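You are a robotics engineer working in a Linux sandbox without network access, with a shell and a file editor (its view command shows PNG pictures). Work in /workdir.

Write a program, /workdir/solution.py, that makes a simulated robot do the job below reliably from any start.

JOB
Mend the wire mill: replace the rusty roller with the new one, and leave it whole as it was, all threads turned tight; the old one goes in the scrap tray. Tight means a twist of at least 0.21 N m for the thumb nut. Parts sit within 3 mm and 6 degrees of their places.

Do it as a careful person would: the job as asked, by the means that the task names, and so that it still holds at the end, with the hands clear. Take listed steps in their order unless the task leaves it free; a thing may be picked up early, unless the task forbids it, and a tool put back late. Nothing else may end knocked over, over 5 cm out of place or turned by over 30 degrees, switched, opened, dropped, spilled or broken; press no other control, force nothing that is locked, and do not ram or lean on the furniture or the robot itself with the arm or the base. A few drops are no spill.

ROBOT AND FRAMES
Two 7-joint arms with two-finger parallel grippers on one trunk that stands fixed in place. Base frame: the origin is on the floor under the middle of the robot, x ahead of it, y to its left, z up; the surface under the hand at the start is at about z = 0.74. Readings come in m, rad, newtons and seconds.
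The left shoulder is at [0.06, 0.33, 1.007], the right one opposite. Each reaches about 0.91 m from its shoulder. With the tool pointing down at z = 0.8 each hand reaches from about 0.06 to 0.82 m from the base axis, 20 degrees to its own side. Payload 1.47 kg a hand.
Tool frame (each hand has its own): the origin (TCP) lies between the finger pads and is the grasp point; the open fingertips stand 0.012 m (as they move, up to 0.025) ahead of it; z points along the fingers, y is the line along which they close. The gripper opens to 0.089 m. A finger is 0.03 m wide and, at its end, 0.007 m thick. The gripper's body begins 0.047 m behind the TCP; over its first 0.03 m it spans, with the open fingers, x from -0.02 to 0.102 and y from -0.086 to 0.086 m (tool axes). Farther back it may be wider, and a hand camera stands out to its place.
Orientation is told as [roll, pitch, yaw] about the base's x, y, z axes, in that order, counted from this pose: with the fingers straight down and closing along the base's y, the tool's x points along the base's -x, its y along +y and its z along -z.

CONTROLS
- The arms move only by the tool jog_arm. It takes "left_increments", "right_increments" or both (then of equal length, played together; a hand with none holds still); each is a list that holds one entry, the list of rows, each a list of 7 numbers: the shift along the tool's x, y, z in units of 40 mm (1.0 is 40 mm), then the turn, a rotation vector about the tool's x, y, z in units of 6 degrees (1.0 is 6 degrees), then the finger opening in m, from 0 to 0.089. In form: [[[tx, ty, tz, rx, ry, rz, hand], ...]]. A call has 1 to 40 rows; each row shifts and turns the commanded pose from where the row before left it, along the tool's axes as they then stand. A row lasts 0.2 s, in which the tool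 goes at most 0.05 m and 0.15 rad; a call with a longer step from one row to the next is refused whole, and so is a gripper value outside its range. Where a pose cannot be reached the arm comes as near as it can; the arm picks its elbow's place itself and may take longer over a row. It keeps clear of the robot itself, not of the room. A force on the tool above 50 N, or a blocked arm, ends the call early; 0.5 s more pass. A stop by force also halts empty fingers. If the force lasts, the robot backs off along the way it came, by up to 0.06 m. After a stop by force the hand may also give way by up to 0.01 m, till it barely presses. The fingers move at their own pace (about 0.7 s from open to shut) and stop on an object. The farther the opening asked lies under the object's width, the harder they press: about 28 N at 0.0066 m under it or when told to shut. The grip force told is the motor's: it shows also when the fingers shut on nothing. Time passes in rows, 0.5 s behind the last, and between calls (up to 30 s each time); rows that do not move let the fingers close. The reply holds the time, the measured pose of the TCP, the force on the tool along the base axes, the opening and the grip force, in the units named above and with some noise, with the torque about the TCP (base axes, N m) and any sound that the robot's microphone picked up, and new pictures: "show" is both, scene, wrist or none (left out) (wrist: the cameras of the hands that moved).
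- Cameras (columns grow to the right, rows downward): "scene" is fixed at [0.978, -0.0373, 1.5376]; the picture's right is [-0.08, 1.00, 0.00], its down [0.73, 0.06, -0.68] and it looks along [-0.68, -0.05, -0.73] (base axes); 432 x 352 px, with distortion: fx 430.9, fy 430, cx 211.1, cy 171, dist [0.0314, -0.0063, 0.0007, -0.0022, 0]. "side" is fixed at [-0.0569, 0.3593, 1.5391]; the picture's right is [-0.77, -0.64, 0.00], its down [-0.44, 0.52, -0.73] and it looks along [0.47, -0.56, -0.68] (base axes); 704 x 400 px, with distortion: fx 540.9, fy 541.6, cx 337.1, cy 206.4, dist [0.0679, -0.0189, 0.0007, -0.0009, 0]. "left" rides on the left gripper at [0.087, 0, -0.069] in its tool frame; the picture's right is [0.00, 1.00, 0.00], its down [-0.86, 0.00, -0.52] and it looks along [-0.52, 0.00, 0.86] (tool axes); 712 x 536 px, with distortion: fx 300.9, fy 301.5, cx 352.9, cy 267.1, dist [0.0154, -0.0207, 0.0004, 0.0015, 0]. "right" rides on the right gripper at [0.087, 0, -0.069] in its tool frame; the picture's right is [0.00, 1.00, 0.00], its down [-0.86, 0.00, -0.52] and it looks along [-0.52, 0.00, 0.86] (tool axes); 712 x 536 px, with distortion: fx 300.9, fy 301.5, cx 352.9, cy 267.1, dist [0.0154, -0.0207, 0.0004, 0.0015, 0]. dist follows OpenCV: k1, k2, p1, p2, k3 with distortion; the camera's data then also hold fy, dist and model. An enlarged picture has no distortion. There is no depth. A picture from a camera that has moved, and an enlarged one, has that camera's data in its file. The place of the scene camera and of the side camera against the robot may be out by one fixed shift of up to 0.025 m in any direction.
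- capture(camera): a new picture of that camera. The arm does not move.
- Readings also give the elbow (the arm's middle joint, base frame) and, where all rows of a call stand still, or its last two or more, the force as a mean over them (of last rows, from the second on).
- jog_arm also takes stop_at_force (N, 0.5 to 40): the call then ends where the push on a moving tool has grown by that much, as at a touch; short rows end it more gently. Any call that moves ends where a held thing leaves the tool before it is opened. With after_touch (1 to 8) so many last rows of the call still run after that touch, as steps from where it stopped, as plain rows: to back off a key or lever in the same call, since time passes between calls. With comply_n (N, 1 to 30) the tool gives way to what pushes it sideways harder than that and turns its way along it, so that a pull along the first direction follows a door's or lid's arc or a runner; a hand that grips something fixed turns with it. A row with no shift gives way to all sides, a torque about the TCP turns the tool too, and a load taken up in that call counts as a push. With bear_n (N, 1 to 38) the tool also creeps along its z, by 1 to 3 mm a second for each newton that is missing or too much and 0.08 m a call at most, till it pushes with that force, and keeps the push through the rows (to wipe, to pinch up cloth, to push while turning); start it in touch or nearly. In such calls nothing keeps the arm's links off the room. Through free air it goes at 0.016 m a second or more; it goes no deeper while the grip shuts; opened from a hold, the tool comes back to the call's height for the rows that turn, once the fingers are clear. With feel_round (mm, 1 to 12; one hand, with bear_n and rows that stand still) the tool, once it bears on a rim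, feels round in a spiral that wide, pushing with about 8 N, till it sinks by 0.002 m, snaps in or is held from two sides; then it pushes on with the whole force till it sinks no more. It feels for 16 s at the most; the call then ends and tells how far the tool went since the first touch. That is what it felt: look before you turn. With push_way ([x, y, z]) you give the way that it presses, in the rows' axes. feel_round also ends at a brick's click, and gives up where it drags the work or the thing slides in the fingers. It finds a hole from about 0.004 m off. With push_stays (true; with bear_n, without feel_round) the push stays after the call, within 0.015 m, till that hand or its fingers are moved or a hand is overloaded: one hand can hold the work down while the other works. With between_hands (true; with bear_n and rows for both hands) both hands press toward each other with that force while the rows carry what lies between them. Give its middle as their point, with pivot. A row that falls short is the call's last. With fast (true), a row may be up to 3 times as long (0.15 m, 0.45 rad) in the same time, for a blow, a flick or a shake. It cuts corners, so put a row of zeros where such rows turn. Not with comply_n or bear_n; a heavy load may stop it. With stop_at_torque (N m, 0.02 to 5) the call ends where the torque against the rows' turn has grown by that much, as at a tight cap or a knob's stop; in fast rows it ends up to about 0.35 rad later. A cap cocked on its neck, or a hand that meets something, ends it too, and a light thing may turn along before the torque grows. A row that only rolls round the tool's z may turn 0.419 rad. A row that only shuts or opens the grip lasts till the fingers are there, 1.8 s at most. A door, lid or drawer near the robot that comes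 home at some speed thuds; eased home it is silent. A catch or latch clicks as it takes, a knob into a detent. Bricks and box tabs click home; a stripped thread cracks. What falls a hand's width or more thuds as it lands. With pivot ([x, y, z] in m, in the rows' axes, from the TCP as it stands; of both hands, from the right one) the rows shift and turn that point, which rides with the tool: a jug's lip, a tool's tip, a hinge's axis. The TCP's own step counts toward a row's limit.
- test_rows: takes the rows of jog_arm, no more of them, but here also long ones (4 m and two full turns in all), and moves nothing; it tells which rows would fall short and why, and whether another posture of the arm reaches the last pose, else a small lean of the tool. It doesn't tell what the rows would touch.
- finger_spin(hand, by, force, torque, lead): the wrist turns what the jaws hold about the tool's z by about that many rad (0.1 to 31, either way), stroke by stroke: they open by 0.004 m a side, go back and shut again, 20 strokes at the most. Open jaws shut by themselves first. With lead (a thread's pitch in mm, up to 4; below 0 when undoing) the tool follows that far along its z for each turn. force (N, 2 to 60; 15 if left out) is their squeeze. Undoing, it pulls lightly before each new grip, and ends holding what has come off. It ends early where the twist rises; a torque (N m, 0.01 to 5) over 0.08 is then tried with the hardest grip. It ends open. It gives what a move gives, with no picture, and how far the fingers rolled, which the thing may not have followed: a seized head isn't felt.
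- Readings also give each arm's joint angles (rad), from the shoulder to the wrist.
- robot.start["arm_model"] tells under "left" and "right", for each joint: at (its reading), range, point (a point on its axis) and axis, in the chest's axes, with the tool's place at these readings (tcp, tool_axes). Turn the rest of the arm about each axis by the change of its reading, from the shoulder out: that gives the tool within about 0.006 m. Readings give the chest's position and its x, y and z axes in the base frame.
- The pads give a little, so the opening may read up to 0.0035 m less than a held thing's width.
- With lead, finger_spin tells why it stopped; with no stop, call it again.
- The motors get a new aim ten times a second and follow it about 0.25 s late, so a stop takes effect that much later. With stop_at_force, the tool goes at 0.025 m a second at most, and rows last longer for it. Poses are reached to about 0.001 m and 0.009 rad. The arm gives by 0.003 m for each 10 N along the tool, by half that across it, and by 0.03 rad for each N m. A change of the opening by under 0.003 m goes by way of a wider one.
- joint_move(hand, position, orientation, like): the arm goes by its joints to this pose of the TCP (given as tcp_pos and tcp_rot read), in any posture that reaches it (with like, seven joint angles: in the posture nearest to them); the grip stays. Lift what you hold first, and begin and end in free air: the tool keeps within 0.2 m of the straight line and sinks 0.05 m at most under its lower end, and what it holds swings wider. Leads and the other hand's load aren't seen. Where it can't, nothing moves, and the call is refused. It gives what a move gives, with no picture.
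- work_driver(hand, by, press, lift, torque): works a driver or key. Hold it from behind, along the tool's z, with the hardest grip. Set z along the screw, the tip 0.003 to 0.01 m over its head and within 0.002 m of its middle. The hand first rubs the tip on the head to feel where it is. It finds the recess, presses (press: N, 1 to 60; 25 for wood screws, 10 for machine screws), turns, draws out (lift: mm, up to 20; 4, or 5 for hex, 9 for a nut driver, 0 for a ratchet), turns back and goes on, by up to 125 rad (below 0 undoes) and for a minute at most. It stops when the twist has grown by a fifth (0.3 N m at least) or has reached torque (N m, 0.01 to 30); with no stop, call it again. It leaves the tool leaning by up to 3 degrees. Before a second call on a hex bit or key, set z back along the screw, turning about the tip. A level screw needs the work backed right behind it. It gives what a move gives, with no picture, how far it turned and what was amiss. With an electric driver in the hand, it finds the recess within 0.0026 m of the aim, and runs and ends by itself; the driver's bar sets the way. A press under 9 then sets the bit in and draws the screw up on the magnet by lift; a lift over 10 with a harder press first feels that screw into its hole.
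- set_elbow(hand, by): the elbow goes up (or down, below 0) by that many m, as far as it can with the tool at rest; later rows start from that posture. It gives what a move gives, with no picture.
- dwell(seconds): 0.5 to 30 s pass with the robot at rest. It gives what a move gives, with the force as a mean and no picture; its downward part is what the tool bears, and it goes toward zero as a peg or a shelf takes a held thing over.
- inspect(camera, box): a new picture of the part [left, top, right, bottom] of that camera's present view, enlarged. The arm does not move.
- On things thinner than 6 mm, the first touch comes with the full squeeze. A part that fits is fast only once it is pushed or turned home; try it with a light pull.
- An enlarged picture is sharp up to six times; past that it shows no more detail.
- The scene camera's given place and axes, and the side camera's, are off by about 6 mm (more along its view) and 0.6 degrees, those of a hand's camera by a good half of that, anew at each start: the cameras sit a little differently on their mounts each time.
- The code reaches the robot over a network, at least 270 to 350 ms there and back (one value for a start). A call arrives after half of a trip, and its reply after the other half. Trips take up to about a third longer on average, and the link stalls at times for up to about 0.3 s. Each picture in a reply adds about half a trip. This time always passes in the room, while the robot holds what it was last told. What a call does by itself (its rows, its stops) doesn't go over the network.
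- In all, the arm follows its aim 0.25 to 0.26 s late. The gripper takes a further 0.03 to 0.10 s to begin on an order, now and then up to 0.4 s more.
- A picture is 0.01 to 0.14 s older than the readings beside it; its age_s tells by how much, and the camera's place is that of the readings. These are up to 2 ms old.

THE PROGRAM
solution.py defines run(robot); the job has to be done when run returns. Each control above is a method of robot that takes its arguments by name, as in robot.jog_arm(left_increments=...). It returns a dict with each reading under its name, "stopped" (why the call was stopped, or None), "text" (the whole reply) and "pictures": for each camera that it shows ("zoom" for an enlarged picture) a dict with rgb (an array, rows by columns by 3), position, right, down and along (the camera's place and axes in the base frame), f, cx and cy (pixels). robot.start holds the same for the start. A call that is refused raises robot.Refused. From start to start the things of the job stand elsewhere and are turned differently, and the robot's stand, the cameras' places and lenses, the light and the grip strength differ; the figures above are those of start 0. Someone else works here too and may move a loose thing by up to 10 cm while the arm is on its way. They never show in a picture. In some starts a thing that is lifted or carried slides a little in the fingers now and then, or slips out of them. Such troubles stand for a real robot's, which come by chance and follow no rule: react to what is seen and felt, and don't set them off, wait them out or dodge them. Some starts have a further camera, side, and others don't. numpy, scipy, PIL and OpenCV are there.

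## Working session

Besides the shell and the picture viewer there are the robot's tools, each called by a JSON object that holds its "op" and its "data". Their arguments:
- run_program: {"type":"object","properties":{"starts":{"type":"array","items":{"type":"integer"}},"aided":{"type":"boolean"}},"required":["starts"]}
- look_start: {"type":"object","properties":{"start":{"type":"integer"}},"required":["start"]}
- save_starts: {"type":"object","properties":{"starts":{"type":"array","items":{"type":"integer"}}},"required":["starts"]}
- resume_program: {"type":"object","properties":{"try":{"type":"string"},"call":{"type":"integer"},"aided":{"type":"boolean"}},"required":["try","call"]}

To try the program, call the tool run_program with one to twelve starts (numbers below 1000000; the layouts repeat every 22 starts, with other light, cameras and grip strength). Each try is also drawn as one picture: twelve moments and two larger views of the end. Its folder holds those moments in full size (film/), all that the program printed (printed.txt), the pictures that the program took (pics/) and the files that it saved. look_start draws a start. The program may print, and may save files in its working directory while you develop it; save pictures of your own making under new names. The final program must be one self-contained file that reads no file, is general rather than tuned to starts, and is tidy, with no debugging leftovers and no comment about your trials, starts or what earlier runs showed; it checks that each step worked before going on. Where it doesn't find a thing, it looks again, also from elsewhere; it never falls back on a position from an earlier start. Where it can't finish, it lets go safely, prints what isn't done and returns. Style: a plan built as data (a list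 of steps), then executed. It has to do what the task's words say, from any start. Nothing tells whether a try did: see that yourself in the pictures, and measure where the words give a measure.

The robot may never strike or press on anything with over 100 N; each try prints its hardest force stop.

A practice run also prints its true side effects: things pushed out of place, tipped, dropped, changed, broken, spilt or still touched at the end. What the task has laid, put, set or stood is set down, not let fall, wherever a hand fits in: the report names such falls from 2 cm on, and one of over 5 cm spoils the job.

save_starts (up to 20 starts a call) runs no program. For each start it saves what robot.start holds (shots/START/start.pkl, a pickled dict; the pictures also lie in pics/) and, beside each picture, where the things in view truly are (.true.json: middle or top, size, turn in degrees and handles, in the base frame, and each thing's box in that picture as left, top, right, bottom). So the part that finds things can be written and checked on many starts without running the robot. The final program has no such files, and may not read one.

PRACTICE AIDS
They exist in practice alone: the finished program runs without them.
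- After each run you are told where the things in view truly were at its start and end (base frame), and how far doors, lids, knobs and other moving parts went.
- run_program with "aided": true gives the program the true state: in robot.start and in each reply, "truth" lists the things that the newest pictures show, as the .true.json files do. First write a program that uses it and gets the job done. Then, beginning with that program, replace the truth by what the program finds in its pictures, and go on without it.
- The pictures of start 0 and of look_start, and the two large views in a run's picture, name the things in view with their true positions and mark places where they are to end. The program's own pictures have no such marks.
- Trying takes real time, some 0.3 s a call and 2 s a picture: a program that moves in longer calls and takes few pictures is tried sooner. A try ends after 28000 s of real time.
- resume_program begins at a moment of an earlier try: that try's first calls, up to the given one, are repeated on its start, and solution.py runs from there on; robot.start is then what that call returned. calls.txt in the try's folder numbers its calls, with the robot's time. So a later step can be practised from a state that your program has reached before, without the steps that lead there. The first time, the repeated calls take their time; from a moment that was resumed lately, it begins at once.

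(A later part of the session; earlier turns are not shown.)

```bash
cd /workdir && cat src/d*.py
```

```text
# ------------------------------------------------------------------ what is where

SURVEY_HEIGHT = 1.05                    # the fingers clear the leaflet up here
SURE, FOUND = 0.75, 0.62                # scores of a sighting
THREAD_LENGTH = 8 * MM                  # a nut rises so far till it is off its stud


class Bench:
    """The things on the table, how to find them, and how to move the hands among them."""

    def __init__(self, robot):
        self.arms = [Arm(robot, "left"), Arm(robot, "right")]
        self.fitter = self.busy = None  # the arm that works on the mill; the arm now in use
        self.views = [arm.first_view for arm in self.arms]
        self.things = {thing.name: thing for thing in (
            Thing("mill", MILL), Thing("scrap tray", TRAY), Thing("leaflet", LEAFLET),
            Thing("new roller", roller("grey"), (0, 0, 75.2)),
            Thing("rusty roller", roller("rust"), (0, 0, 75.2)),
            Thing("grooved roller", roller("dark"), (0, 0, 105.6)),
            Thing("bridge", BRIDGE, (0, 0, 130.5)),
            Thing("crank-side nut", NUT, (STUD_X, 0, 147.5)),
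            Thing("other nut", NUT, (-STUD_X, 0, 147.5)))}
        self.mill, self.tray, self.leaflet, new_roller, *self.parts = self.things.values()
        for part in self.parts:
            part.mounted = True
        self.parts.append(new_roller)
        self.terrains = {}
        self.mistaken = []              # where a fallen part seemed to be, but was not

    def mounted(self):
        return [part for part in self.parts if part.mounted]

    def seat(self, part):
        return self.mill.pose @ part.seat

    def solids(self, thing):
        """The solids to fit: the mill's include the parts that are in it."""
        parts = self.mounted() if thing is self.mill else []
        return thing.shape.solids + [solid.shifted(part.seat[:3, 3])
                                     for part in parts for solid in part.shape.solids]

    def standing(self, but=None):
        """The things whose place is known, other than those in a hand."""
        left_out = [but, *(arm.load for arm in self.arms), *(self.mounted() * (but is self.mill))]
        return [t for t in self.things.values() if t.pose is not None and t not in left_out]

    def blockers(self, thing):
        """What may hide a thing from a camera."""
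        held = [(arm.tool @ arm.hold, arm.load.shape.solids)
                for arm in self.arms if arm.load not in (None, thing)]
        return held + [(other.pose, other.shape.solids) for other in self.standing(thing)]

    def terrain(self, but=None):
        things = self.standing(but)
        key = b"".join(thing.pose.tobytes() for thing in things)
        if key not in self.terrains:
            self.terrains = dict([*self.terrains.items()][-2:] + [(key, Terrain(things))])
        return self.terrains[key]

    # -- seeing

    def look(self, arm):
        view = arm.look()
        note_view(self, arm, view)  #DEV
        return view

    def sight(self, thing, view, guess, leeway):
        """Fits a thing near a guessed pose, and scores it by its edges and colours."""
        blockers = self.blockers(thing)
        edges, found = view.fit(self.solids(thing), guess, leeway, blockers)
        if found is None:
            return UNSEEN
        colours = view.likeness(thing.shape, found, blockers)
        note("  sight", thing.name, "edges %.2f colours %.2f" % (edges, colours), untwist(inv(guess) @ found) / np.repeat([MM, DEG], 3))  #DEV
        return Sighting((edges + 0.25 * colours) * ramp(colours, 0.1, 0.35), found)

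    def gap(self, part, place):
        """How far a part is from the other things; below zero it would sink into one."""
        gaps = []
        for other in self.standing(part):
            skin = apply(inv(other.pose) @ place, part.shape.skin)
            gap = min(solid.distance(skin).min() for solid in other.shape.solids)
            gaps.append(max(gap - 10 * MM, 0) if other is self.leaflet else gap)
        return min(gaps)

    def sight_lying(self, part, view, guess, leeway):
        """A sighting that only counts if the part neither floats nor sinks into anything."""
        score, found = self.sight(part, view, guess, leeway)
        if found is None:
            return UNSEEN
        gap = min(self.gap(part, found), apply(found, part.shape.skin)[:, 2].min() - TABLE_HEIGHT)
        return Sighting(score * ramp(-abs(gap), -8 * MM, -4 * MM), found)

    def unexplained(self, part, view):
        """A view without the edges of the other things."""
        return view.without([(other.pose, other.shape.solids) for other in self.standing(part)
                             if other is not self.leaflet])

    def polish(self, thing, view, guess):
        """The best of several fits about a pose, for either way round."""
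        if thing.fell_at is not None:
            return self.polish_fallen(thing, view, guess)
        turns = [0] if thing.shape is NUT else [0, 4, -4, 180, 184, 176]
        return best([self.sight(thing, view, spun(guess, turn * DEG), spread(5, 5, 1, yaw=3))
                     for turn in turns])

    def polish_fallen(self, part, view, guess):
        """The best of several fits about a pose, for any way up and on whatever is under it."""
        shape, skin = part.shape, apply(guess, part.shape.skin)
        level = min(np.unique(self.terrain(part).heights(skin, 6 * MM)),
                    key=lambda height: abs(height - skin[:, 2].min()))

        def fit_still(lie):
            play = 10 if 60 < abs(roll_of(lie)) / DEG < 85 else 0
            turn = 4 if shape is not NUT else 25 * (1 - abs(lie[2, 2]))
            return self.sight_lying(part, view, lie, level_spread(lie, 7, 7, 1, play, 0, turn))

        turns = {NUT: range(0, 360, 45), BRIDGE: [0]}.get(shape, [0, 180])
        lies = [pose(guess[:3, 3], heading(guess) + turn * DEG) @ tilt(roll)
                for roll, turn in product(shape.rolls, turns)
                if not (shape is NUT and turn and roll != np.pi / 2)]
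        fits = sorted((fit_still(shape.resting(lie, level)) for lie in lies), key=lambda fit: -fit.score)
        still = free = fits[0]
        for start in [guess] + [fit.pose for fit in fits[:2] if fit.score]:
            for scale in (1, 0.4):
                leeway = spread(8, 8, 8, 18, 18, 6 * (shape is not NUT)) * scale
                found = self.sight_lying(part, view, start, leeway)
                free, start = best([free, found]), found.pose if found.score else start
        note("  fallen", part.name, "still %.2f free %.2f" % (still.score, free.score), np.round([f.score for f in fits], 2), *[describe(f.pose) for f in (still, free)])  #DEV
        if free.score < still.score + 0.05:
            return still
        if np.pi not in shape.rolls and lean(free.pose) > np.pi / 2:
            free = Sighting(free.score, free.pose @ tilt(np.pi))        # alike either way up
        if self.gap(part, free.pose) > 4 * MM:
            return best([still, fit_still(shape.lying(free.pose))])
        return free

    def guesses(self, thing, view, centre, radius):
        """Poses that are worth a closer look."""
        blockers, terrain = self.blockers(thing), self.terrain(thing)
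        found = view.sweep(thing.shape, centre, radius, blockers, terrain, 5)
        if thing.fell_at is not None:
            for level in (0.014, 0.06, 0.12):
                found += view.sweep(thing.shape, self.mill.pose[:2, 3], 0.11, blockers, terrain, 2,
                                    TABLE_HEIGHT + level)
            found += [raised(self.seat(thing), height) for height in np.arange(0, 0.06, 0.01)]
        taken = [part.pose for part in self.standing(thing) if part.seat is not None] + self.mistaken
        return [guess for guess in found
                if all(norm(guess[:3, 3] - place[:3, 3]) > 0.014 for place in taken)]

    def search(self, thing, views, centre, radius):
        """The best sighting of a thing within a radius, in the first view to be sure of it."""
        found, fallen = UNSEEN, thing.fell_at is not None
        for view in views:
            view = self.unexplained(thing, view) if fallen else view
            fits = [self.sight(thing, view, guess, spread(9, 9, 1 + 4 * fallen, yaw=6))
                    for guess in self.guesses(thing, view, centre, radius)]
            for _ in range(3 if fallen else 1):
                rough = best(fits)
                if rough.score < (0.2 if fallen else FOUND - 0.15):
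                    break
                found = best([found, self.polish(thing, view, rough.pose)] + [rough] * (not fallen))
                fits = [fit for fit in fits if fit.score and apart(fit.pose, rough.pose) > 8 * MM]
            if found.score > SURE:
                break
        note("search", thing.name, "%.2f" % found.score, describe(found.pose))  #DEV
        return found

    def lookouts(self, centre, arms):
        """Yields views of a place from above it, then from all around it."""
        offsets = np.r_[np.zeros((1, 3)), ring(0.2, 0, 4)][:, :2]
        for offset, arm in product(offsets, arms):
            for wind in (80 * DEG, 280 * DEG):
                self.travel(arm, arm.lookout(centre + offset, SURVEY_HEIGHT, wind))
                yield self.look(arm)

    def find(self, thing, views, centre, radius):
        """Finds a thing in these views, or else goes and looks for it from elsewhere."""
        found = self.search(thing, views, centre, radius)
        carrying = [arm for arm in self.arms if arm.load]
        nearest = sorted(self.arms, key=lambda arm: norm(arm.shoulder[:2] - centre))
        for count, view in enumerate(self.lookouts(centre, carrying or nearest) if found.score < FOUND else ()):
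            found = best([found, self.search(thing, [view], centre, max(radius, 0.35))])
            if found.score > (FOUND if count else SURE):
                break
        if found.score < FOUND:
            if thing in self.parts and thing.pose is not None:
                thing.lose(thing.pose)
            raise Trouble(f"the {thing.name} is not to be seen")
        self.believe(thing, found.pose)

    def believe(self, thing, place):
        """Notes where a thing was seen. A fallen part may have dropped back into its seat."""
        if thing.fell_at is None:
            thing.pose = thing.shape.lying(place)
            return
        thing.pose, seat = place, self.seat(thing)
        height = place[2, 3] - seat[2, 3]
        if (apart(place, seat) < 3 * MM and lean(place) < 6 * DEG
                and abs(height) < 3 * MM + THREAD_LENGTH * (thing.shape is NUT)):
            thing.pose, thing.mounted, thing.height, thing.fell_at = seat, True, height, None

    def follow_up(self, thing, view):
        """Brings the pose of a loose thing up to date. Tells whether it is still where it was."""
        before = thing.pose
        found = self.polish(thing, view if thing.fell_at is None else self.unexplained(thing, view), before)
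        if found.score > FOUND:
            self.believe(thing, found.pose)
        else:
            self.mistaken += [before] * (thing.fell_at is not None)
            self.find(thing, [view], before[:2, 3], 0.14)
        if thing.mounted:
            return False
        thing.pose = min((thing.pose @ turn for turn in thing.shape.symmetries),
                         key=lambda same: norm(untwist(inv(before) @ same)[3:]))
        change = untwist(inv(before) @ thing.pose)
        slight = 0.2 if thing.fell_at is None else 0.1
        return norm(change[:3]) < 0.06 * slight and norm(change[3:]) < slight + 0.1 * (thing.shape is NUT)

    def calibrate(self, views):
        """Fits the mill's pose and the mounts of the hand cameras to all the views at once."""
        solids = self.solids(self.mill)
        fits = [(view, view.fit(solids, self.mill.pose, spread(14, 14, 6, 1, 1, 3), []))
                for view in views]
        note("calibrate", [round(fit.score, 2) for _, fit in fits])  #DEV
        seen = [(view, inv(view.camera) @ fit.pose) for view, fit in fits if fit.score > 0.42]
        if sum(view.mount is self.fitter.mount for view, _ in seen) < 3:
            raise Trouble("the mill is not clear in enough views")
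        leeway = np.r_[spread(50, 50, yaw=10), np.tile(spread(4, 4, 4, 0.5, 0.5, 0.5), 2)]
        for reach in (0, 0, 3, 2, 2, 2):
            rates, offsets, weights = [], [], []
            for view, alone in seen:
                outline = view.outline(solids, self.mill.pose, [])
                if reach:
                    found, weight = view.nearest_edges(outline, reach)
                else:
                    found = outline.by_pose @ untwist(inv(self.mill.pose) @ view.camera @ alone)
                    weight = np.ones(len(found))
                rates.append(np.hstack([outline.by_pose] + [
                    outline.by_mount * (view.mount is arm.mount) for arm in self.arms]))
                offsets.append(found)
                weights.append(weight)
            moved = np.concatenate([np.zeros(6)] + [arm.mount for arm in self.arms])
            step = solve(*map(np.concatenate, (rates, offsets, weights)), moved, leeway)
            self.mill.pose = self.mill.pose @ twist(step[:6])
            for arm, change in zip(self.arms, step[6:].reshape(2, 6)):
                arm.mount += change
        note("mill", untwist(self.mill.pose), [round(w.mean(), 2) for w in weights], *[arm.mount / np.repeat([MM, DEG], 3) for arm in self.arms])  #DEV
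        for part in self.mounted():
            part.pose = self.seat(part)

    def find_leaflet(self, views):
        """The leaflet is only an obstacle, so its colours place it well enough."""
        self.leaflet.pose = None
        blockers, centre = self.blockers(self.leaflet), self.mill.pose[:2, 3]
        guesses = [guess for view in views
                   for guess in view.sweep(LEAFLET, centre, 0.45, blockers, Terrain([]), 2)]
        scores = [sorted(view.likeness(LEAFLET, guess, blockers) for view in views)[-3:]
                  for guess in guesses]
        scores = np.mean(scores, axis=1)
        note("leaflet", [(round(s, 2), untwist(inv(self.mill.pose) @ g)[[0, 1, 5]].round(3).tolist()) for s, g in sorted(zip(scores, guesses), key=lambda x: -x[0])[:6]])  #DEV
        if scores.max() > 0.55:
            self.leaflet.pose = guesses[scores.argmax()]

    @cached_property
    def roughness(self):
        """A function that tells how little places on the table look like bare wood."""
        corner, cell, count = self.mill.pose[:2, 3] - 0.4, 5 * MM, 160
        points = np.c_[corner + grid(range(count), range(count)) * cell,
                       np.full(count ** 2, TABLE_HEIGHT)]
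        rough = np.ones((count, count))
        for view in self.views:
            pixels, shown = view.project(points, [(self.mill.pose, MILL.solids)])
            energy = cv2.GaussianBlur(view.slopes[..., 0] + view.slopes[..., 2], (0, 0), 2.5)
            odd = np.max([ramp(np.sqrt(energy), 0.012, 0.025)]
                         + [view.colours[name] for name in ("blue", "red", "dark")], axis=0)
            seen = sample(odd, pixels.reshape(count, count, 2))
            rough = np.minimum(rough, np.where(shown.reshape(count, count), seen, 1))
        rough = cv2.dilate(rough, np.ones((5, 5)))
        note_map(rough)  #DEV
        return lambda places: map_coordinates(rough, (places[:, :2] - corner).T / cell, order=0,
                                              mode="nearest")

    # -- moving about

    def travel(self, arm, goal):
        """Takes a hand to a pose by a low way that is clear, with the other arm out of it."""
        if self.busy not in (arm, None):
            self.travel(self.busy, self.busy.rest())
        self.busy = arm
        if arm.miss(goal) < 2 * MM:
            return
        self.square_up(arm)
        plans = [self.clear_way(arm, route, goal) for route in arm.routes(goal)]
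        cost, lack, path = min(plans, key=lambda plan: plan[0])
        note("travel", arm.side, "lack %.4f rows %d top %.3f" % (lack, len(path), max(p[2, 3] for p in path)), np.round([p[0] for p in plans]), arm.polar(goal))  #DEV
        if lack > 4 * MM:
            raise Trouble(f"there is no clear way for the {arm.side} hand")
        arm.follow(path)
        self.square_up(arm)

    def clear_way(self, arm, route, goal):
        """Lifts a route over the things. Returns its cost, the room it lacks, and its poses."""
        terrain, skin = self.terrain(), arm.skin()
        heights = np.array([tool[2, 3] for tool in route])
        lifts = [0.015 - terrain.headroom(tool, skin, 0.022, TABLE_HEIGHT + 0.022) for tool in route]
        wanted = maximum_filter1d(heights + lifts, 3)
        wanted = np.maximum(wanted, heights[[0, -1]].min() if arm.load else heights)
        path = [arm.drawn_in(raised(tool, lift)) for tool, lift in zip(route, wanted - heights)]
        shifts = np.array([apart(a, b) for a, b in zip(route, path)])
        lack = max([0] + [4 * MM - terrain.headroom(path[k], skin, 6 * MM)
                          for k in np.flatnonzero(shifts > MM)])
        cost = np.sum(1 + 10 * (wanted - TABLE_HEIGHT) + 200 * shifts)
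        return cost + 1e5 * lack, lack, path + [goal]

    def square_up(self, arm):
        """Undoes the elbow's drift to one side, if the empty hand has room to sway."""
        if (abs(arm.joints[2]) > 0.5 and not arm.load and arm.tool[2, 2] < -0.99
                and self.terrain().headroom(arm.tool, arm.skin(), 0.02) > 0.018):
            arm.swing(arm.tool)
```

```bash
cd /workdir && cat src/e*.py
```

```text
# ------------------------------------------------------------------ taking and leaving parts

FINGER_TIP = 24.6 * MM                  # ahead of the tool, when the fingers grip a part
GRIP_HEIGHT = 16.5 * MM                 # of the tool over a part's origin
HOVER = 0.075
LEVEL = 8 * DEG                         # a part that leans less is the right way up
WORK_AREA = np.array([0.32, 0.245])     # along and across the mill, from its middle
SLANTS = [tilt(*angles * DEG) for angles in grid((0, -15, 15, -30, 30), (0, -20, 20, 40))]

# The slants of the hand as it takes a part and as it leaves it again, turned over.
TUMBLES = {NUT: [(tilt(pitch=55 * DEG), tilt(pitch=-32 * DEG))],
           BRIDGE: [(tilt(pitch=side * 45 * DEG), tilt(pitch=-side * 45 * DEG)) for side in (-1, 1)]}
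ROLLER_TUMBLES = [(tilt(-side * 20 * DEG), tilt(side * 45 * DEG)) for side in (-1, 1)]

# A way to take a part: the grip is the tool's pose in the part's frame.
Way = namedtuple("Way", "cost arm grip opening tumbled")


class Handling(Bench):
    """Picking parts up wherever they lie, and putting them down on the table."""

    def grips(self, part, place, arms, slants):
        """Yields the ways to put the fingers on both sides of a part, with the hand at a slant."""
        terrain, nut = self.terrain(part), part.shape is NUT
        if nut:
            turns, shifts = np.arange(90, 450, 30 if abs(place[2, 2]) > 0.85 else 180), [0]
        else:
            turns, shifts = [0, 180], [0] if part.mounted else [0, -12, 12, -20, 20]
        for arm, turn, shift, slant in product(arms, turns, shifts, slants):
            middle = pose(apply(place, (shift * MM, 0, 0)), heading(place) + turn * DEG)
            tool = middle @ slant @ pose((0, 0, GRIP_HEIGHT)) @ DOWN
            strain = arm.strain(tool)
            if strain > 1:
                continue
            spare = FINGER_TIP - GRIP_HEIGHT - (0.5 if nut else 3 - 10 * abs(slant[2, 0])) * MM
            for crowding, (margin, opening) in enumerate(
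                    [(12, OPEN), (7, OPEN), (6, AJAR), (2, AJAR), (2, 0.037)]):
                lift = max(0, *(MM - terrain.headroom(tool @ pose((0, 0, -back)), hand_skin(opening),
                                                      margin * MM) for back in (0, 0.02, 0.05)))
                if lift * slant[2, 2] < spare:
                    cost = (strain + 0.06 * abs(shift) + 0.5 * crowding + 100 * lift
                            + 3 * lean(slant) + (arm is not self.busy))
                    yield Way(cost, arm, inv(place) @ raised(tool, lift), opening, None)
                    break

    def direct_ways(self, part, place, goals, arms):
        """The ways to take a part that is the right way up and bring it to one of the goals."""
        found, terrain = [], self.terrain(part)
        for way in self.grips(part, place, arms, SLANTS[:1]):
            arm, costs = way.arm, [] if goals else [0]
            for tool in (goal @ way.grip for goal in goals):
                if arm.strain(tool) <= 1 and terrain.headroom(tool, hand_skin(AJAR), 4 * MM) > -MM:
                    turn = abs(arm.polar(tool)[3] - arm.polar(place @ way.grip)[3])
                    costs.append(arm.strain(tool) + 0.2 * turn)
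            if costs:
                found.append(way._replace(cost=way.cost + min(costs)))
        return found

    def tumbles(self, part, place):
        """The ways to turn a part on the spot, so that it comes nearer to the right way up."""
        found, terrain = [], self.terrain(part)
        for before, after in TUMBLES.get(part.shape, ROLLER_TUMBLES):
            for way in self.grips(part, place, self.arms, [before]):
                yaw = heading(place @ way.grip @ DOWN)
                tumbled = pose(yaw=yaw) @ after @ inv(before) @ pose(yaw=-yaw) @ place
                tumbled[:3, 3] = place[:3, 3]
                tumbled = part.shape.resting(tumbled)
                tool = tumbled @ way.grip
                strain = max(way.arm.strain(tool), way.arm.strain(place @ way.grip))
                if (lean(tumbled) < lean(place) - 50 * DEG and strain < 0.85
                        and terrain.headroom(tumbled, part.shape.skin, 0.02) > -MM
                        and terrain.headroom(tool, hand_skin(AJAR), 0.01) > -6 * MM
                        and (not on_end(tumbled) or self.tumbles(part, tumbled))):
                    found.append(way._replace(cost=way.cost + strain, tumbled=tumbled))
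        return found

    def fetch(self, part, goals=(), arms=None):
        """Gets a part into a hand that can bring it to a goal.

        If need be, the part is first laid somewhere else, or turned the right way up.
        """
        def useful_ways(place):
            if lean(place) < LEVEL:
                return self.direct_ways(part, place, goals, arms or self.arms)
            return self.tumbles(part, place)

        for _ in range(14):
            takers = [self.fitter] if part.mounted else self.arms
            useful = [way for way in useful_ways(part.pose) if way.arm in takers]
            ways = useful or list(self.grips(part, part.pose, takers, SLANTS))
            if not ways:
                raise Trouble(f"no hand can get at the {part.name}")
            _, arm, grip, opening, tumbled = min(ways, key=lambda way: way.cost)
            note("way", part.name, arm.side, bool(useful), len(ways), "cost %.2f" % _, untwist(grip @ DOWN) / np.repeat([MM, DEG], 3), opening, describe(tumbled))  #DEV
            was_mounted = part.mounted
            if not self.approach(arm, part, grip, opening):
                if part.mounted != was_mounted:
                    raise Trouble(f"the {part.name} is back in its seat")
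                continue
            self.pick(arm, part, part.pose @ grip)
            if tumbled is not None:
                self.tumble(arm, tumbled)
            elif useful:
                return arm
            else:
                self.park(arm, useful_ways)
        raise Trouble(f"the {part.name} is not to be caught")

    def approach(self, arm, part, grip, opening):
        """Holds the open hand before a part. Tells whether it is seen where it was believed."""
        self.travel(arm, arm.behind(part.pose @ grip, 0.1 if part.mounted else HOVER))
        arm.grip(opening)
        if part.mounted:
            self.check_seat(part, self.look(arm))
            return True
        waiting = arm.tool
        return self.follow_up(part, self.look(arm)) and self.busy is arm and arm.miss(waiting) < 2 * MM

    def pick(self, arm, part, tool):
        arm.settle(arm.behind(tool, min(norm(arm.tool[:3, 3] - tool[:3, 3]), HOVER)), 1.5 * MM)
        if arm.feel(tool, 5):
            arm.follow([arm.behind(arm.tool, 0.04)], 0.015)
            raise Trouble(f"the fingers met something on their way to the {part.name}")
        arm.settle(tool, 0.7 * MM)
        arm.grip(SHUT)
        if not arm.holds_something():
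            raise Trouble(f"the fingers missed the {part.name}")
        arm.load, arm.hold = part, inv(arm.tool) @ part.pose
        arm.hold[1, 3] = 0
        part.mounted = False
        if not self.lift_out(arm):
            raise Trouble(f"the {part.name} is stuck")

    def depth(self, part, place):
        """How far a part must rise from a place till it is clear of all round it."""
        return 3 * MM - self.terrain(part).headroom(place, part.shape.skin, 4 * MM)

    def lift_out(self, arm):
        """Lifts the held part gently out of whatever it is in. Tells whether it came free."""
        start, depth = arm.tool, self.depth(arm.load, arm.tool @ arm.hold)
        for _ in range(3 * (depth > 5 * MM)):
            left = start[2, 3] + depth - arm.tool[2, 3]
            if not arm.feel(arm.above(arm.tool, left + 2 * MM), 16):
                break
        return arm.tool[2, 3] > start[2, 3] + depth - 6 * MM

    def check_hold(self, arm):
        """Measures how the part lies in the hand. Returns the view, and whether it was clear."""
        view, part = self.look(arm), arm.load
        nut = part.shape is NUT
        close = spread(2, 2, 1.5, 2, 2) if nut else spread(3, 1, 2, 4, 3, 1.5)
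        loose = spread(7, 7, 5, 12, 12) if nut else spread(12, 1, 8, 12, 14, 2)
        found = Sighting(0, arm.tool @ arm.hold)
        for leeway in (close, loose, close):
            sighting = self.sight(part, view, found.pose, leeway)
            if sighting.score > found.score + 0.02:
                found = sighting
        if found.score > FOUND:
            arm.hold = inv(arm.tool) @ found.pose
        note("hold", part.name, "%.2f" % found.score, untwist(arm.hold @ DOWN) / np.repeat([MM, DEG], 3))  #DEV
        return view, found.score > FOUND

    def lower(self, arm, goal):
        """Sets the held part down at a pose. Tells whether it met the surface there."""
        tool = goal @ inv(arm.hold)
        for height, step in ((10 * MM, 5 * MM), (-9 * MM, 2 * MM)):
            touched = arm.feel(raised(tool, height), 4, step)
            if touched:
                break
        note("lowered", touched, describe(arm.tool @ arm.hold), "%.1f" % ((arm.tool[2, 3] - tool[2, 3]) / MM))  #DEV
        if touched and arm.tool[2, 3] - tool[2, 3] < 8 * MM:
            return True
        arm.follow([arm.above(arm.tool, 0.03)], 0.015)
        return False

    def let_go(self, arm):
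        """Opens the fingers and draws the hand back."""
        if arm.load and not arm.load.mounted:
            arm.load.pose = arm.tool @ arm.hold
        if abs(arm.tool[2, 1]) > 0.2:
            arm.follow([raised(arm.tool, abs(arm.tool[2, 1]) * 4 * MM)])
        arm.load = arm.hold = None
        arm.grip(AJAR)
        arm.follow([arm.behind(arm.tool, height) for height in (0.01, 0.02, 0.03, HOVER)], 0.025)

    def tumble(self, arm, goal):
        """Turns the held part over just above the table, and sees how it has come to lie."""
        part, tool = arm.load, goal @ inv(arm.hold)
        places = [part.shape.resting(place) for place in between(arm.tool @ arm.hold, goal, 0.02)]
        arm.follow([raised(arm.tool, 0.025)]
                   + [raised(place, 0.025) @ inv(arm.hold) for place in places])
        arm.settle(raised(tool, 0.02), 2 * MM)
        if not self.lower(arm, goal):
            raise Trouble(f"the {part.name} does not come down on the table")
        self.let_go(arm)
        part.fell_at = part.pose[:2, 3]
        self.follow_up(part, self.look(arm))

    def free_spots(self, arm):
        """Yields poses on bare table where this hand can leave its part, the nearest first."""
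        part, terrain, held = arm.load, self.terrain(), arm.tool @ arm.hold
        lie = part.shape.lying(held)
        lie = pose(-lie[:3, 3] * (1, 1, 0)) @ lie
        places = grid(*[np.arange(-limit, limit, 0.015) for limit in WORK_AREA], 0)
        centres = apply(self.mill.pose, places)
        other = next(other for other in self.arms if other is not arm)
        shared = norm(centres[:, :2] - other.shoulder[:2], axis=1) < 0.78
        outline = apply(lie, part.shape.skin[::len(part.shape.skin) // 30]) * (1, 1, 0)
        spots = []
        for turn in np.arange(-180, 180, 15) * DEG:
            points = (centres[:, None] + apply(pose(yaw=turn), outline)).reshape(-1, 3)
            edge = (np.abs(apply(inv(self.mill.pose), points)[:, :2]) - WORK_AREA).max(axis=1)
            edge, rough, *heights = [values.reshape(len(centres), -1) for values in (
                edge, self.roughness(points),
                *(terrain.heights(points, margin) for margin in (0.018, 0.03, 0.04)))]
            crowding = (np.max(heights, axis=2) > TABLE_HEIGHT + MM).sum(axis=0)
            costs = (norm(centres[:, :2] - held[:2, 3], axis=1) + 0.04 * abs(turn) + 0.15 * shared
                     + 0.4 * rough.mean(axis=1) + 0.1 * crowding ** 2
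                     + 2 * np.maximum(edge.max(axis=1) + 0.06, 0))
            spots += [(costs[k], *centres[k, :2], turn)
                      for k in np.flatnonzero((crowding < 3) & (edge.max(axis=1) < 0))]
        for _, x, y, turn in sorted(spots):
            spot = pose((x, y, 0), turn) @ lie
            tool = spot @ inv(arm.hold)
            if arm.strain(tool) < 0.88 and terrain.headroom(tool, hand_skin(OPEN), 0.012) > -7 * MM:
                yield spot

    def park(self, arm, suits=None):
        """Puts the held part down on a free spot, which also suits the caller."""
        part, tried = arm.load, []
        for _ in range(4):
            spot = next((spot for spot in self.free_spots(arm)
                         if all(apart(spot, other) > 0.06 for other in tried)
                         and (suits is None or suits(spot))), None)
            if spot is None:
                break
            note("spot", part.name, untwist(inv(self.mill.pose) @ spot))  #DEV
            self.travel(arm, arm.above(spot @ inv(arm.hold), 0.04))
            self.check_hold(arm)
            arm.settle(arm.above(spot @ inv(arm.hold), 0.035), 3 * MM)
            if self.lower(arm, spot):
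                self.let_go(arm)
                part.pose = part.shape.lying(part.pose)
                self.follow_up(part, self.look(arm))
                if lean(part.pose) < LEVEL:
                    part.fell_at = None
                return
            tried.append(spot)
        raise Trouble(f"there is no free spot for the {part.name}")

    def check_seat(self, part, view):
        """Makes sure by a view that a part sits in its seat; if not, it counts as fallen."""
        seat = self.seat(part)
        score, found = self.sight(part, view, seat, spread(3, 3, 3, 2, 2, 2))
        if score < 0.5 or norm(found[:3, 3] - seat[:3, 3]) > 3 * MM:
            part.lose(seat)
            raise Trouble(f"the {part.name} is not seen in its seat")

    def get_ready(self):
        """Puts down what a hand still holds, and looks for any part that has gone astray."""
        arm, self.mistaken = self.busy, []
        if arm and arm.load:
            part, place = arm.load, arm.tool @ arm.hold
            if arm.holds_something() and self.lift_out(arm):
                self.park(arm)
            else:
                self.let_go(arm)
                part.lose(place)
        elif arm and arm.opening <= SHUT:
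            self.let_go(arm)
        for part in self.parts:
            if part.pose is None and part.fell_at is not None:
                self.find(part, [], part.fell_at, 0.3)


# ------------------------------------------------------------------ the job's steps

SNUG, TIGHT = 0.15, (0.33, 0.3, 0.27)   # N m; the lower twists are for fingers that slip
NUDGES = np.r_[np.zeros((2, 3)), ring(1.2 * MM, 0, 6), ring(2.4 * MM, 0, 8)]


class Job(Handling):
    """The steps of the repair. Each starts from what is known, so it can be run again."""

    def survey(self):
        """Finds the mill, picks the arm that will work on it, then finds the other things."""
        mill = self.mill
        for arm in self.arms:
            arm.swing(arm.rest())
        self.find(mill, self.views, np.array([0.55, 0.0]), 0.6)
        for part in self.mounted():
            part.pose = self.seat(part)
        studs = [self.seat(part) for part in self.parts if part.shape is NUT]
        self.fitter = min(self.arms, key=lambda arm: max(arm.polar(stud)[0] for stud in studs))
        arm, centre = self.fitter, mill.pose[:2, 3]
        for wind in np.array([60, 140, 220, 300]) * DEG:
            self.travel(arm, arm.lookout(centre, SURVEY_HEIGHT, wind))
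            self.views.insert(0, self.look(arm))
        mill.pose = max((mill.pose, spun(mill.pose, np.pi)), key=lambda guess: sum(
            self.sight(mill, view, guess, spread(12, 12, 5, yaw=3)).score for view in self.views[:4]))
        self.calibrate(self.views)
        self.find_leaflet(self.views)
        for thing in (self.tray, self.things["new roller"]):
            self.find(thing, self.views, centre, 0.4)

    # -- out of the mill and into it

    def take_out(self, name):
        """Lifts a part out of the mill and lays it on the table."""
        part = self.things[name]
        if part.mounted or part.fell_at is not None:
            self.park(self.fetch(part))

    def scrap(self, name):
        """Lays a part in the scrap tray."""
        part = self.things[name]

        def places():
            return [raised(self.tray.pose, 4 * MM + part.shape.rest) @ turn
                    for turn in self.tray.shape.symmetries]

        arm = self.fetch(part, places())
        for _ in range(4):
            place = min(places(), key=lambda place: arm.strain(place @ inv(arm.hold)))
            if arm.strain(place @ inv(arm.hold)) > 1.05:
                raise Trouble("the scrap tray is out of this hand's reach")
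            self.travel(arm, arm.above(place @ inv(arm.hold), 0.05))
            view, _ = self.check_hold(arm)
            if not self.follow_up(self.tray, view):
                continue
            place = min(places(), key=lambda other: abs(heading(inv(place) @ other)))
            self.travel(arm, arm.above(place @ inv(arm.hold), 0.04))
            if self.lower(arm, place):
                self.let_go(arm)
                part.fell_at = None
                return self.check_scrapped(part, self.look(arm))
        raise Trouble(f"the {name} does not go into the scrap tray")

    def check_scrapped(self, part, view):
        found = self.sight(part, view, part.pose, spread(8, 8, 3, 5, 3, 6))
        tray = self.sight(self.tray, view, self.tray.pose, spread(6, 6, 1, yaw=4))
        if min(found.score, tray.score) < 0.5:
            part.lose(part.pose)
            raise Trouble(f"the {part.name} is not seen in the scrap tray")

    def line_up(self, arm, nudge):
        """Holds a part just over its seat, off by a nudge. Returns the tool's pose at the seat."""
        part = arm.load
        _, seen = self.check_hold(arm)
        if not seen or lean(arm.hold @ DOWN) > 12 * DEG:
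            raise Trouble(f"the {part.name} does not lie well in the hand")
        seat = self.seat(part) @ pose(nudge)
        if part.shape is NUT:
            seat = pose(seat[:3, 3], heading(arm.tool @ arm.hold))
        tool, depth = seat @ inv(arm.hold), self.depth(part, self.seat(part))
        arm.settle(arm.above(tool, depth + 4 * MM), 0.9 * MM)
        arm.settle(arm.above(tool, depth))
        return tool

    def slide_in(self, arm, tool):
        """Lowers the hand till something holds it. Tells whether the part is in its seat then."""
        entered = arm.tool[2, 3] - 9 * MM
        for _ in range(8):
            before = arm.tool[2, 3]
            force, aim = (5, entered - 2 * MM) if before > entered else (12, tool[2, 3] - 4 * MM)
            arm.feel(raised(arm.tool, aim - before), force, 2.5 * MM)
            if arm.tool[2, 3] < tool[2, 3] + 1.5 * MM or arm.tool[2, 3] > before - 0.7 * MM:
                break
        note("put in", untwist(inv(tool) @ arm.tool) / np.repeat([MM, DEG], 3))  #DEV
        return arm.tool[2, 3] < tool[2, 3] + 2.5 * MM

    def put_in(self, name):
        """Lowers a roller or the bridge into its seat."""
        part = self.things[name]
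        if part.mounted:
            return self.look_at_seat(part)
        seats = [self.seat(part) @ turn for turn in part.shape.symmetries]
        arm = self.fetch(part, seats, [self.fitter])
        if arm.strain(seats[0] @ inv(arm.hold)) > arm.strain(seats[-1] @ inv(arm.hold)):
            arm.hold = arm.hold @ pose(yaw=np.pi)
        self.travel(arm, arm.above(seats[0] @ inv(arm.hold), self.depth(part, seats[0]) + 0.012))
        for nudge in NUDGES:
            if self.slide_in(arm, self.line_up(arm, nudge)):
                part.mounted, part.pose, part.fell_at = True, seats[0], None
                self.let_go(arm)
                return self.look_at_seat(part)
            if not self.lift_out(arm):
                break
        raise Trouble(f"the {name} does not go into its seat")

    def look_at_seat(self, part):
        arm, wind = self.fitter, np.clip(self.fitter.polar(self.fitter.tool)[3], 1, TURN - 1)
        self.travel(arm, arm.lookout(part.pose[:2, 3], max(part.pose[2, 3] + 0.09, 0.93), wind))
        self.check_seat(part, self.look(arm))

    # -- threads

    def on_nut(self, nut):
        """The tool's pose, at its present yaw, for a nut on its stud."""
        height = GRIP_HEIGHT + np.clip(nut.height, 0, THREAD_LENGTH)
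        return pose(self.seat(nut)[:3, 3] + [0, 0, height], heading(self.fitter.tool @ DOWN)) @ DOWN

    def over_stud(self, nut, way, height):
        """The tool's pose over a nut's seat, wound back for a turn this way."""
        place = self.fitter.polar(raised(self.seat(nut), GRIP_HEIGHT + height))[:3]
        return self.fitter.drawn_in(self.fitter.unpolar(*place, np.pi + way * 110 * DEG))

    def go_to_nut(self, nut, way):
        """Brings the open fingers round a nut on its stud."""
        arm = self.fitter
        self.travel(arm, self.over_stud(nut, way, 0.045))
        arm.grip(OPEN)
        arm.settle(self.over_stud(nut, way, 0.025), 1.2 * MM)
        if arm.feel(self.on_nut(nut), 5):
            raise Trouble(f"the fingers met something on their way to the {nut.name}")

    def regrip(self, nut, way, room):
        """Takes a fresh grip on a nut, with room to turn it so far this way."""
        arm = self.fitter
        arm.roll(-way * min(arm.roll_room(-way), max(room - arm.roll_room(way), 0)), AJAR)
        arm.settle(self.on_nut(nut), 0.9 * MM)
        arm.grip(SHUT)
        if not arm.holds_something():
            nut.lose(nut.pose)
            raise Trouble(f"the fingers missed the {nut.name}")

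    def stroke(self, nut, way, longest=TURN, **stop):
        """Turns a nut as far as the wrist goes. Tells whether a stop ended the turn."""
        arm = self.fitter
        self.regrip(nut, way, longest)
        angle = way * min(arm.roll_room(way), longest)
        # A nut that comes off must not be pressed back, or it catches in its thread again.
        advance = angle / TURN * THREAD_PITCH - (way < 0) * 0.5 * MM
        turned, stopped = arm.roll(angle, SHUT, advance, **stop)
        nut.height -= turned / TURN * THREAD_PITCH
        note("stroke", nut.name, "turned %.2f height %.2f" % (turned, nut.height / MM), stopped)  #DEV
        return stopped

    def comes_off(self):
        """Pulls lightly at the nut in the hand."""
        arm = self.fitter
        start = arm.tool
        stopped = arm.follow([raised(start, 5.5 * MM)], 2 * MM, stop_at_force=5)
        return not stopped and arm.tool[2, 3] > start[2, 3] + 3 * MM

    def unscrew(self, name):
        """Turns a nut off its stud and lays it on the table."""
        nut, arm = self.things[name], self.fitter
        if not nut.mounted:
            return self.take_out(name)
        self.go_to_nut(nut, -1)
        for _ in range(16):
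            if nut.height > THREAD_LENGTH + 1.5 * MM:
                self.stroke(nut, 1, 2.5)
                nut.height = THREAD_LENGTH - 2 * MM
            self.stroke(nut, -1)
            hold = inv(arm.tool) @ raised(self.seat(nut), min(nut.height, THREAD_LENGTH))
            if nut.height > THREAD_LENGTH - 2.5 * MM and self.comes_off():
                nut.mounted, arm.load, arm.hold = False, nut, hold
                return self.park(arm)
        raise Trouble(f"the {name} does not come off")

    def start_thread(self, nut):
        """Sets a nut on its stud and turns it till the thread holds it."""
        arm = self.fetch(nut, [self.seat(nut) @ turn for turn in nut.shape.symmetries], [self.fitter])
        for nudge in NUDGES:
            self.travel(arm, self.over_stud(nut, 1, 0.028))
            tool = self.line_up(arm, nudge)
            if not arm.feel(raised(tool, THREAD_LENGTH - 5 * MM), 3, 1.5 * MM):
                continue
            note("on stud", untwist(inv(tool) @ arm.tool) / np.repeat([MM, DEG], 3))  #DEV
            axis, angles = pose((arm.tool @ arm.hold)[:3, 3]), np.arange(1, 27) * 0.13
            arm.follow([axis @ pose((0, 0, -angle / TURN * THREAD_PITCH), -angle) @ inv(axis)
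                        @ arm.tool for angle in angles])
            if not self.comes_off():
                nut.mounted, nut.pose, nut.fell_at = True, self.seat(nut), None
                nut.height = THREAD_LENGTH - angles[-1] / TURN * THREAD_PITCH
                arm.load = arm.hold = None
                return
        raise Trouble(f"the {nut.name} does not take to its thread")

    def screw_on(self, name):
        """Runs a nut down its stud till it bears on the bridge."""
        nut = self.things[name]
        if nut.mounted:
            self.go_to_nut(nut, 1)
        else:
            self.start_thread(nut)
        for _ in range(12):
            if self.stroke(nut, 1, stop_at_torque=SNUG) and nut.height < 1.5 * MM:
                break
        nut.height = 0
        self.let_go(self.fitter)
        self.look_at_seat(nut)

    def tighten(self, name):
        """Turns a nut that is down, bit by bit, till it bears well over the twist asked for."""
        nut, arm = self.things[name], self.fitter
        if not nut.mounted or nut.height > 1.5 * MM:
            self.screw_on(name)
        self.go_to_nut(nut, 1)
        for wanted in TIGHT:
            self.regrip(nut, 1, 2.5)
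            twists = [0.0]
            while len(twists) < 22 and np.mean(twists[-2:]) < wanted:
                arm.roll(0.16 if twists[-1] < wanted - 0.12 else 0.07, SHUT, rate=0.08)
                twists.append(arm.torque)
            note("twists", twists)  #DEV
            if np.mean(twists[-2:]) >= wanted:
                self.let_go(arm)
                self.look_at_seat(nut)
                return print(f"The {name} bears {np.mean(twists[-2:]):.2f} N m.")
        raise Trouble(f"the {name} does not get tight")

    def withdraw(self):
        """Leaves both hands empty and clear of everything."""
        arm = self.busy or self.arms[0]
        if arm.load and arm.holds_something():
            arm.feel(raised(arm.tool, TABLE_HEIGHT - arm.tool[2, 3]), 5)
        if arm.opening <= SHUT:
            self.let_go(arm)
        self.travel(arm, arm.rest())


# ------------------------------------------------------------------ the plan

PLAN = [
    ("find the mill, the scrap tray and the new roller", Job.survey, ()),
    ("unscrew the crank-side nut", Job.unscrew, ("crank-side nut",)),
    ("unscrew the other nut", Job.unscrew, ("other nut",)),
    ("lift off the bridge", Job.take_out, ("bridge",)),
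    ("take out the grooved roller", Job.take_out, ("grooved roller",)),
    ("lay the rusty roller in the scrap tray", Job.scrap, ("rusty roller",)),
    ("put in the new roller", Job.put_in, ("new roller",)),
    ("put back the grooved roller", Job.put_in, ("grooved roller",)),
    ("put back the bridge", Job.put_in, ("bridge",)),
    ("screw on the crank-side nut", Job.screw_on, ("crank-side nut",)),
    ("screw on the other nut", Job.screw_on, ("other nut",)),
    ("tighten the other nut", Job.tighten, ("other nut",)),
    ("tighten the crank-side nut", Job.tighten, ("crank-side nut",)),
]
ATTEMPTS = 8


def attempt(robot, what, *actions):
    """Runs actions and tells whether they worked; if they did not, prints why."""
    note("=====", what)  #DEV
    try:
        for action in actions:
            action()
        return True
    except (Trouble, robot.Refused) as trouble:
        print(f"Could not {what}: {trouble}.")
        note("TROUBLE", what, trouble)  #DEV
        return False


def run(robot):
    job = Job(robot)
    note_job(job)  #DEV
    for number, (what, step, arguments) in enumerate(PLAN):
        action = partial(step, job, *arguments)
        if not any(attempt(robot, what, job.get_ready, action) for _ in range(ATTEMPTS)):
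            attempt(robot, "put down what is in the hand", job.get_ready)
            print("Not done:", "; ".join(what for what, _, _ in PLAN[number:]) + ".")
            break
    else:
        print("The mill is mended.")
    attempt(robot, "withdraw the hand", job.withdraw)
```

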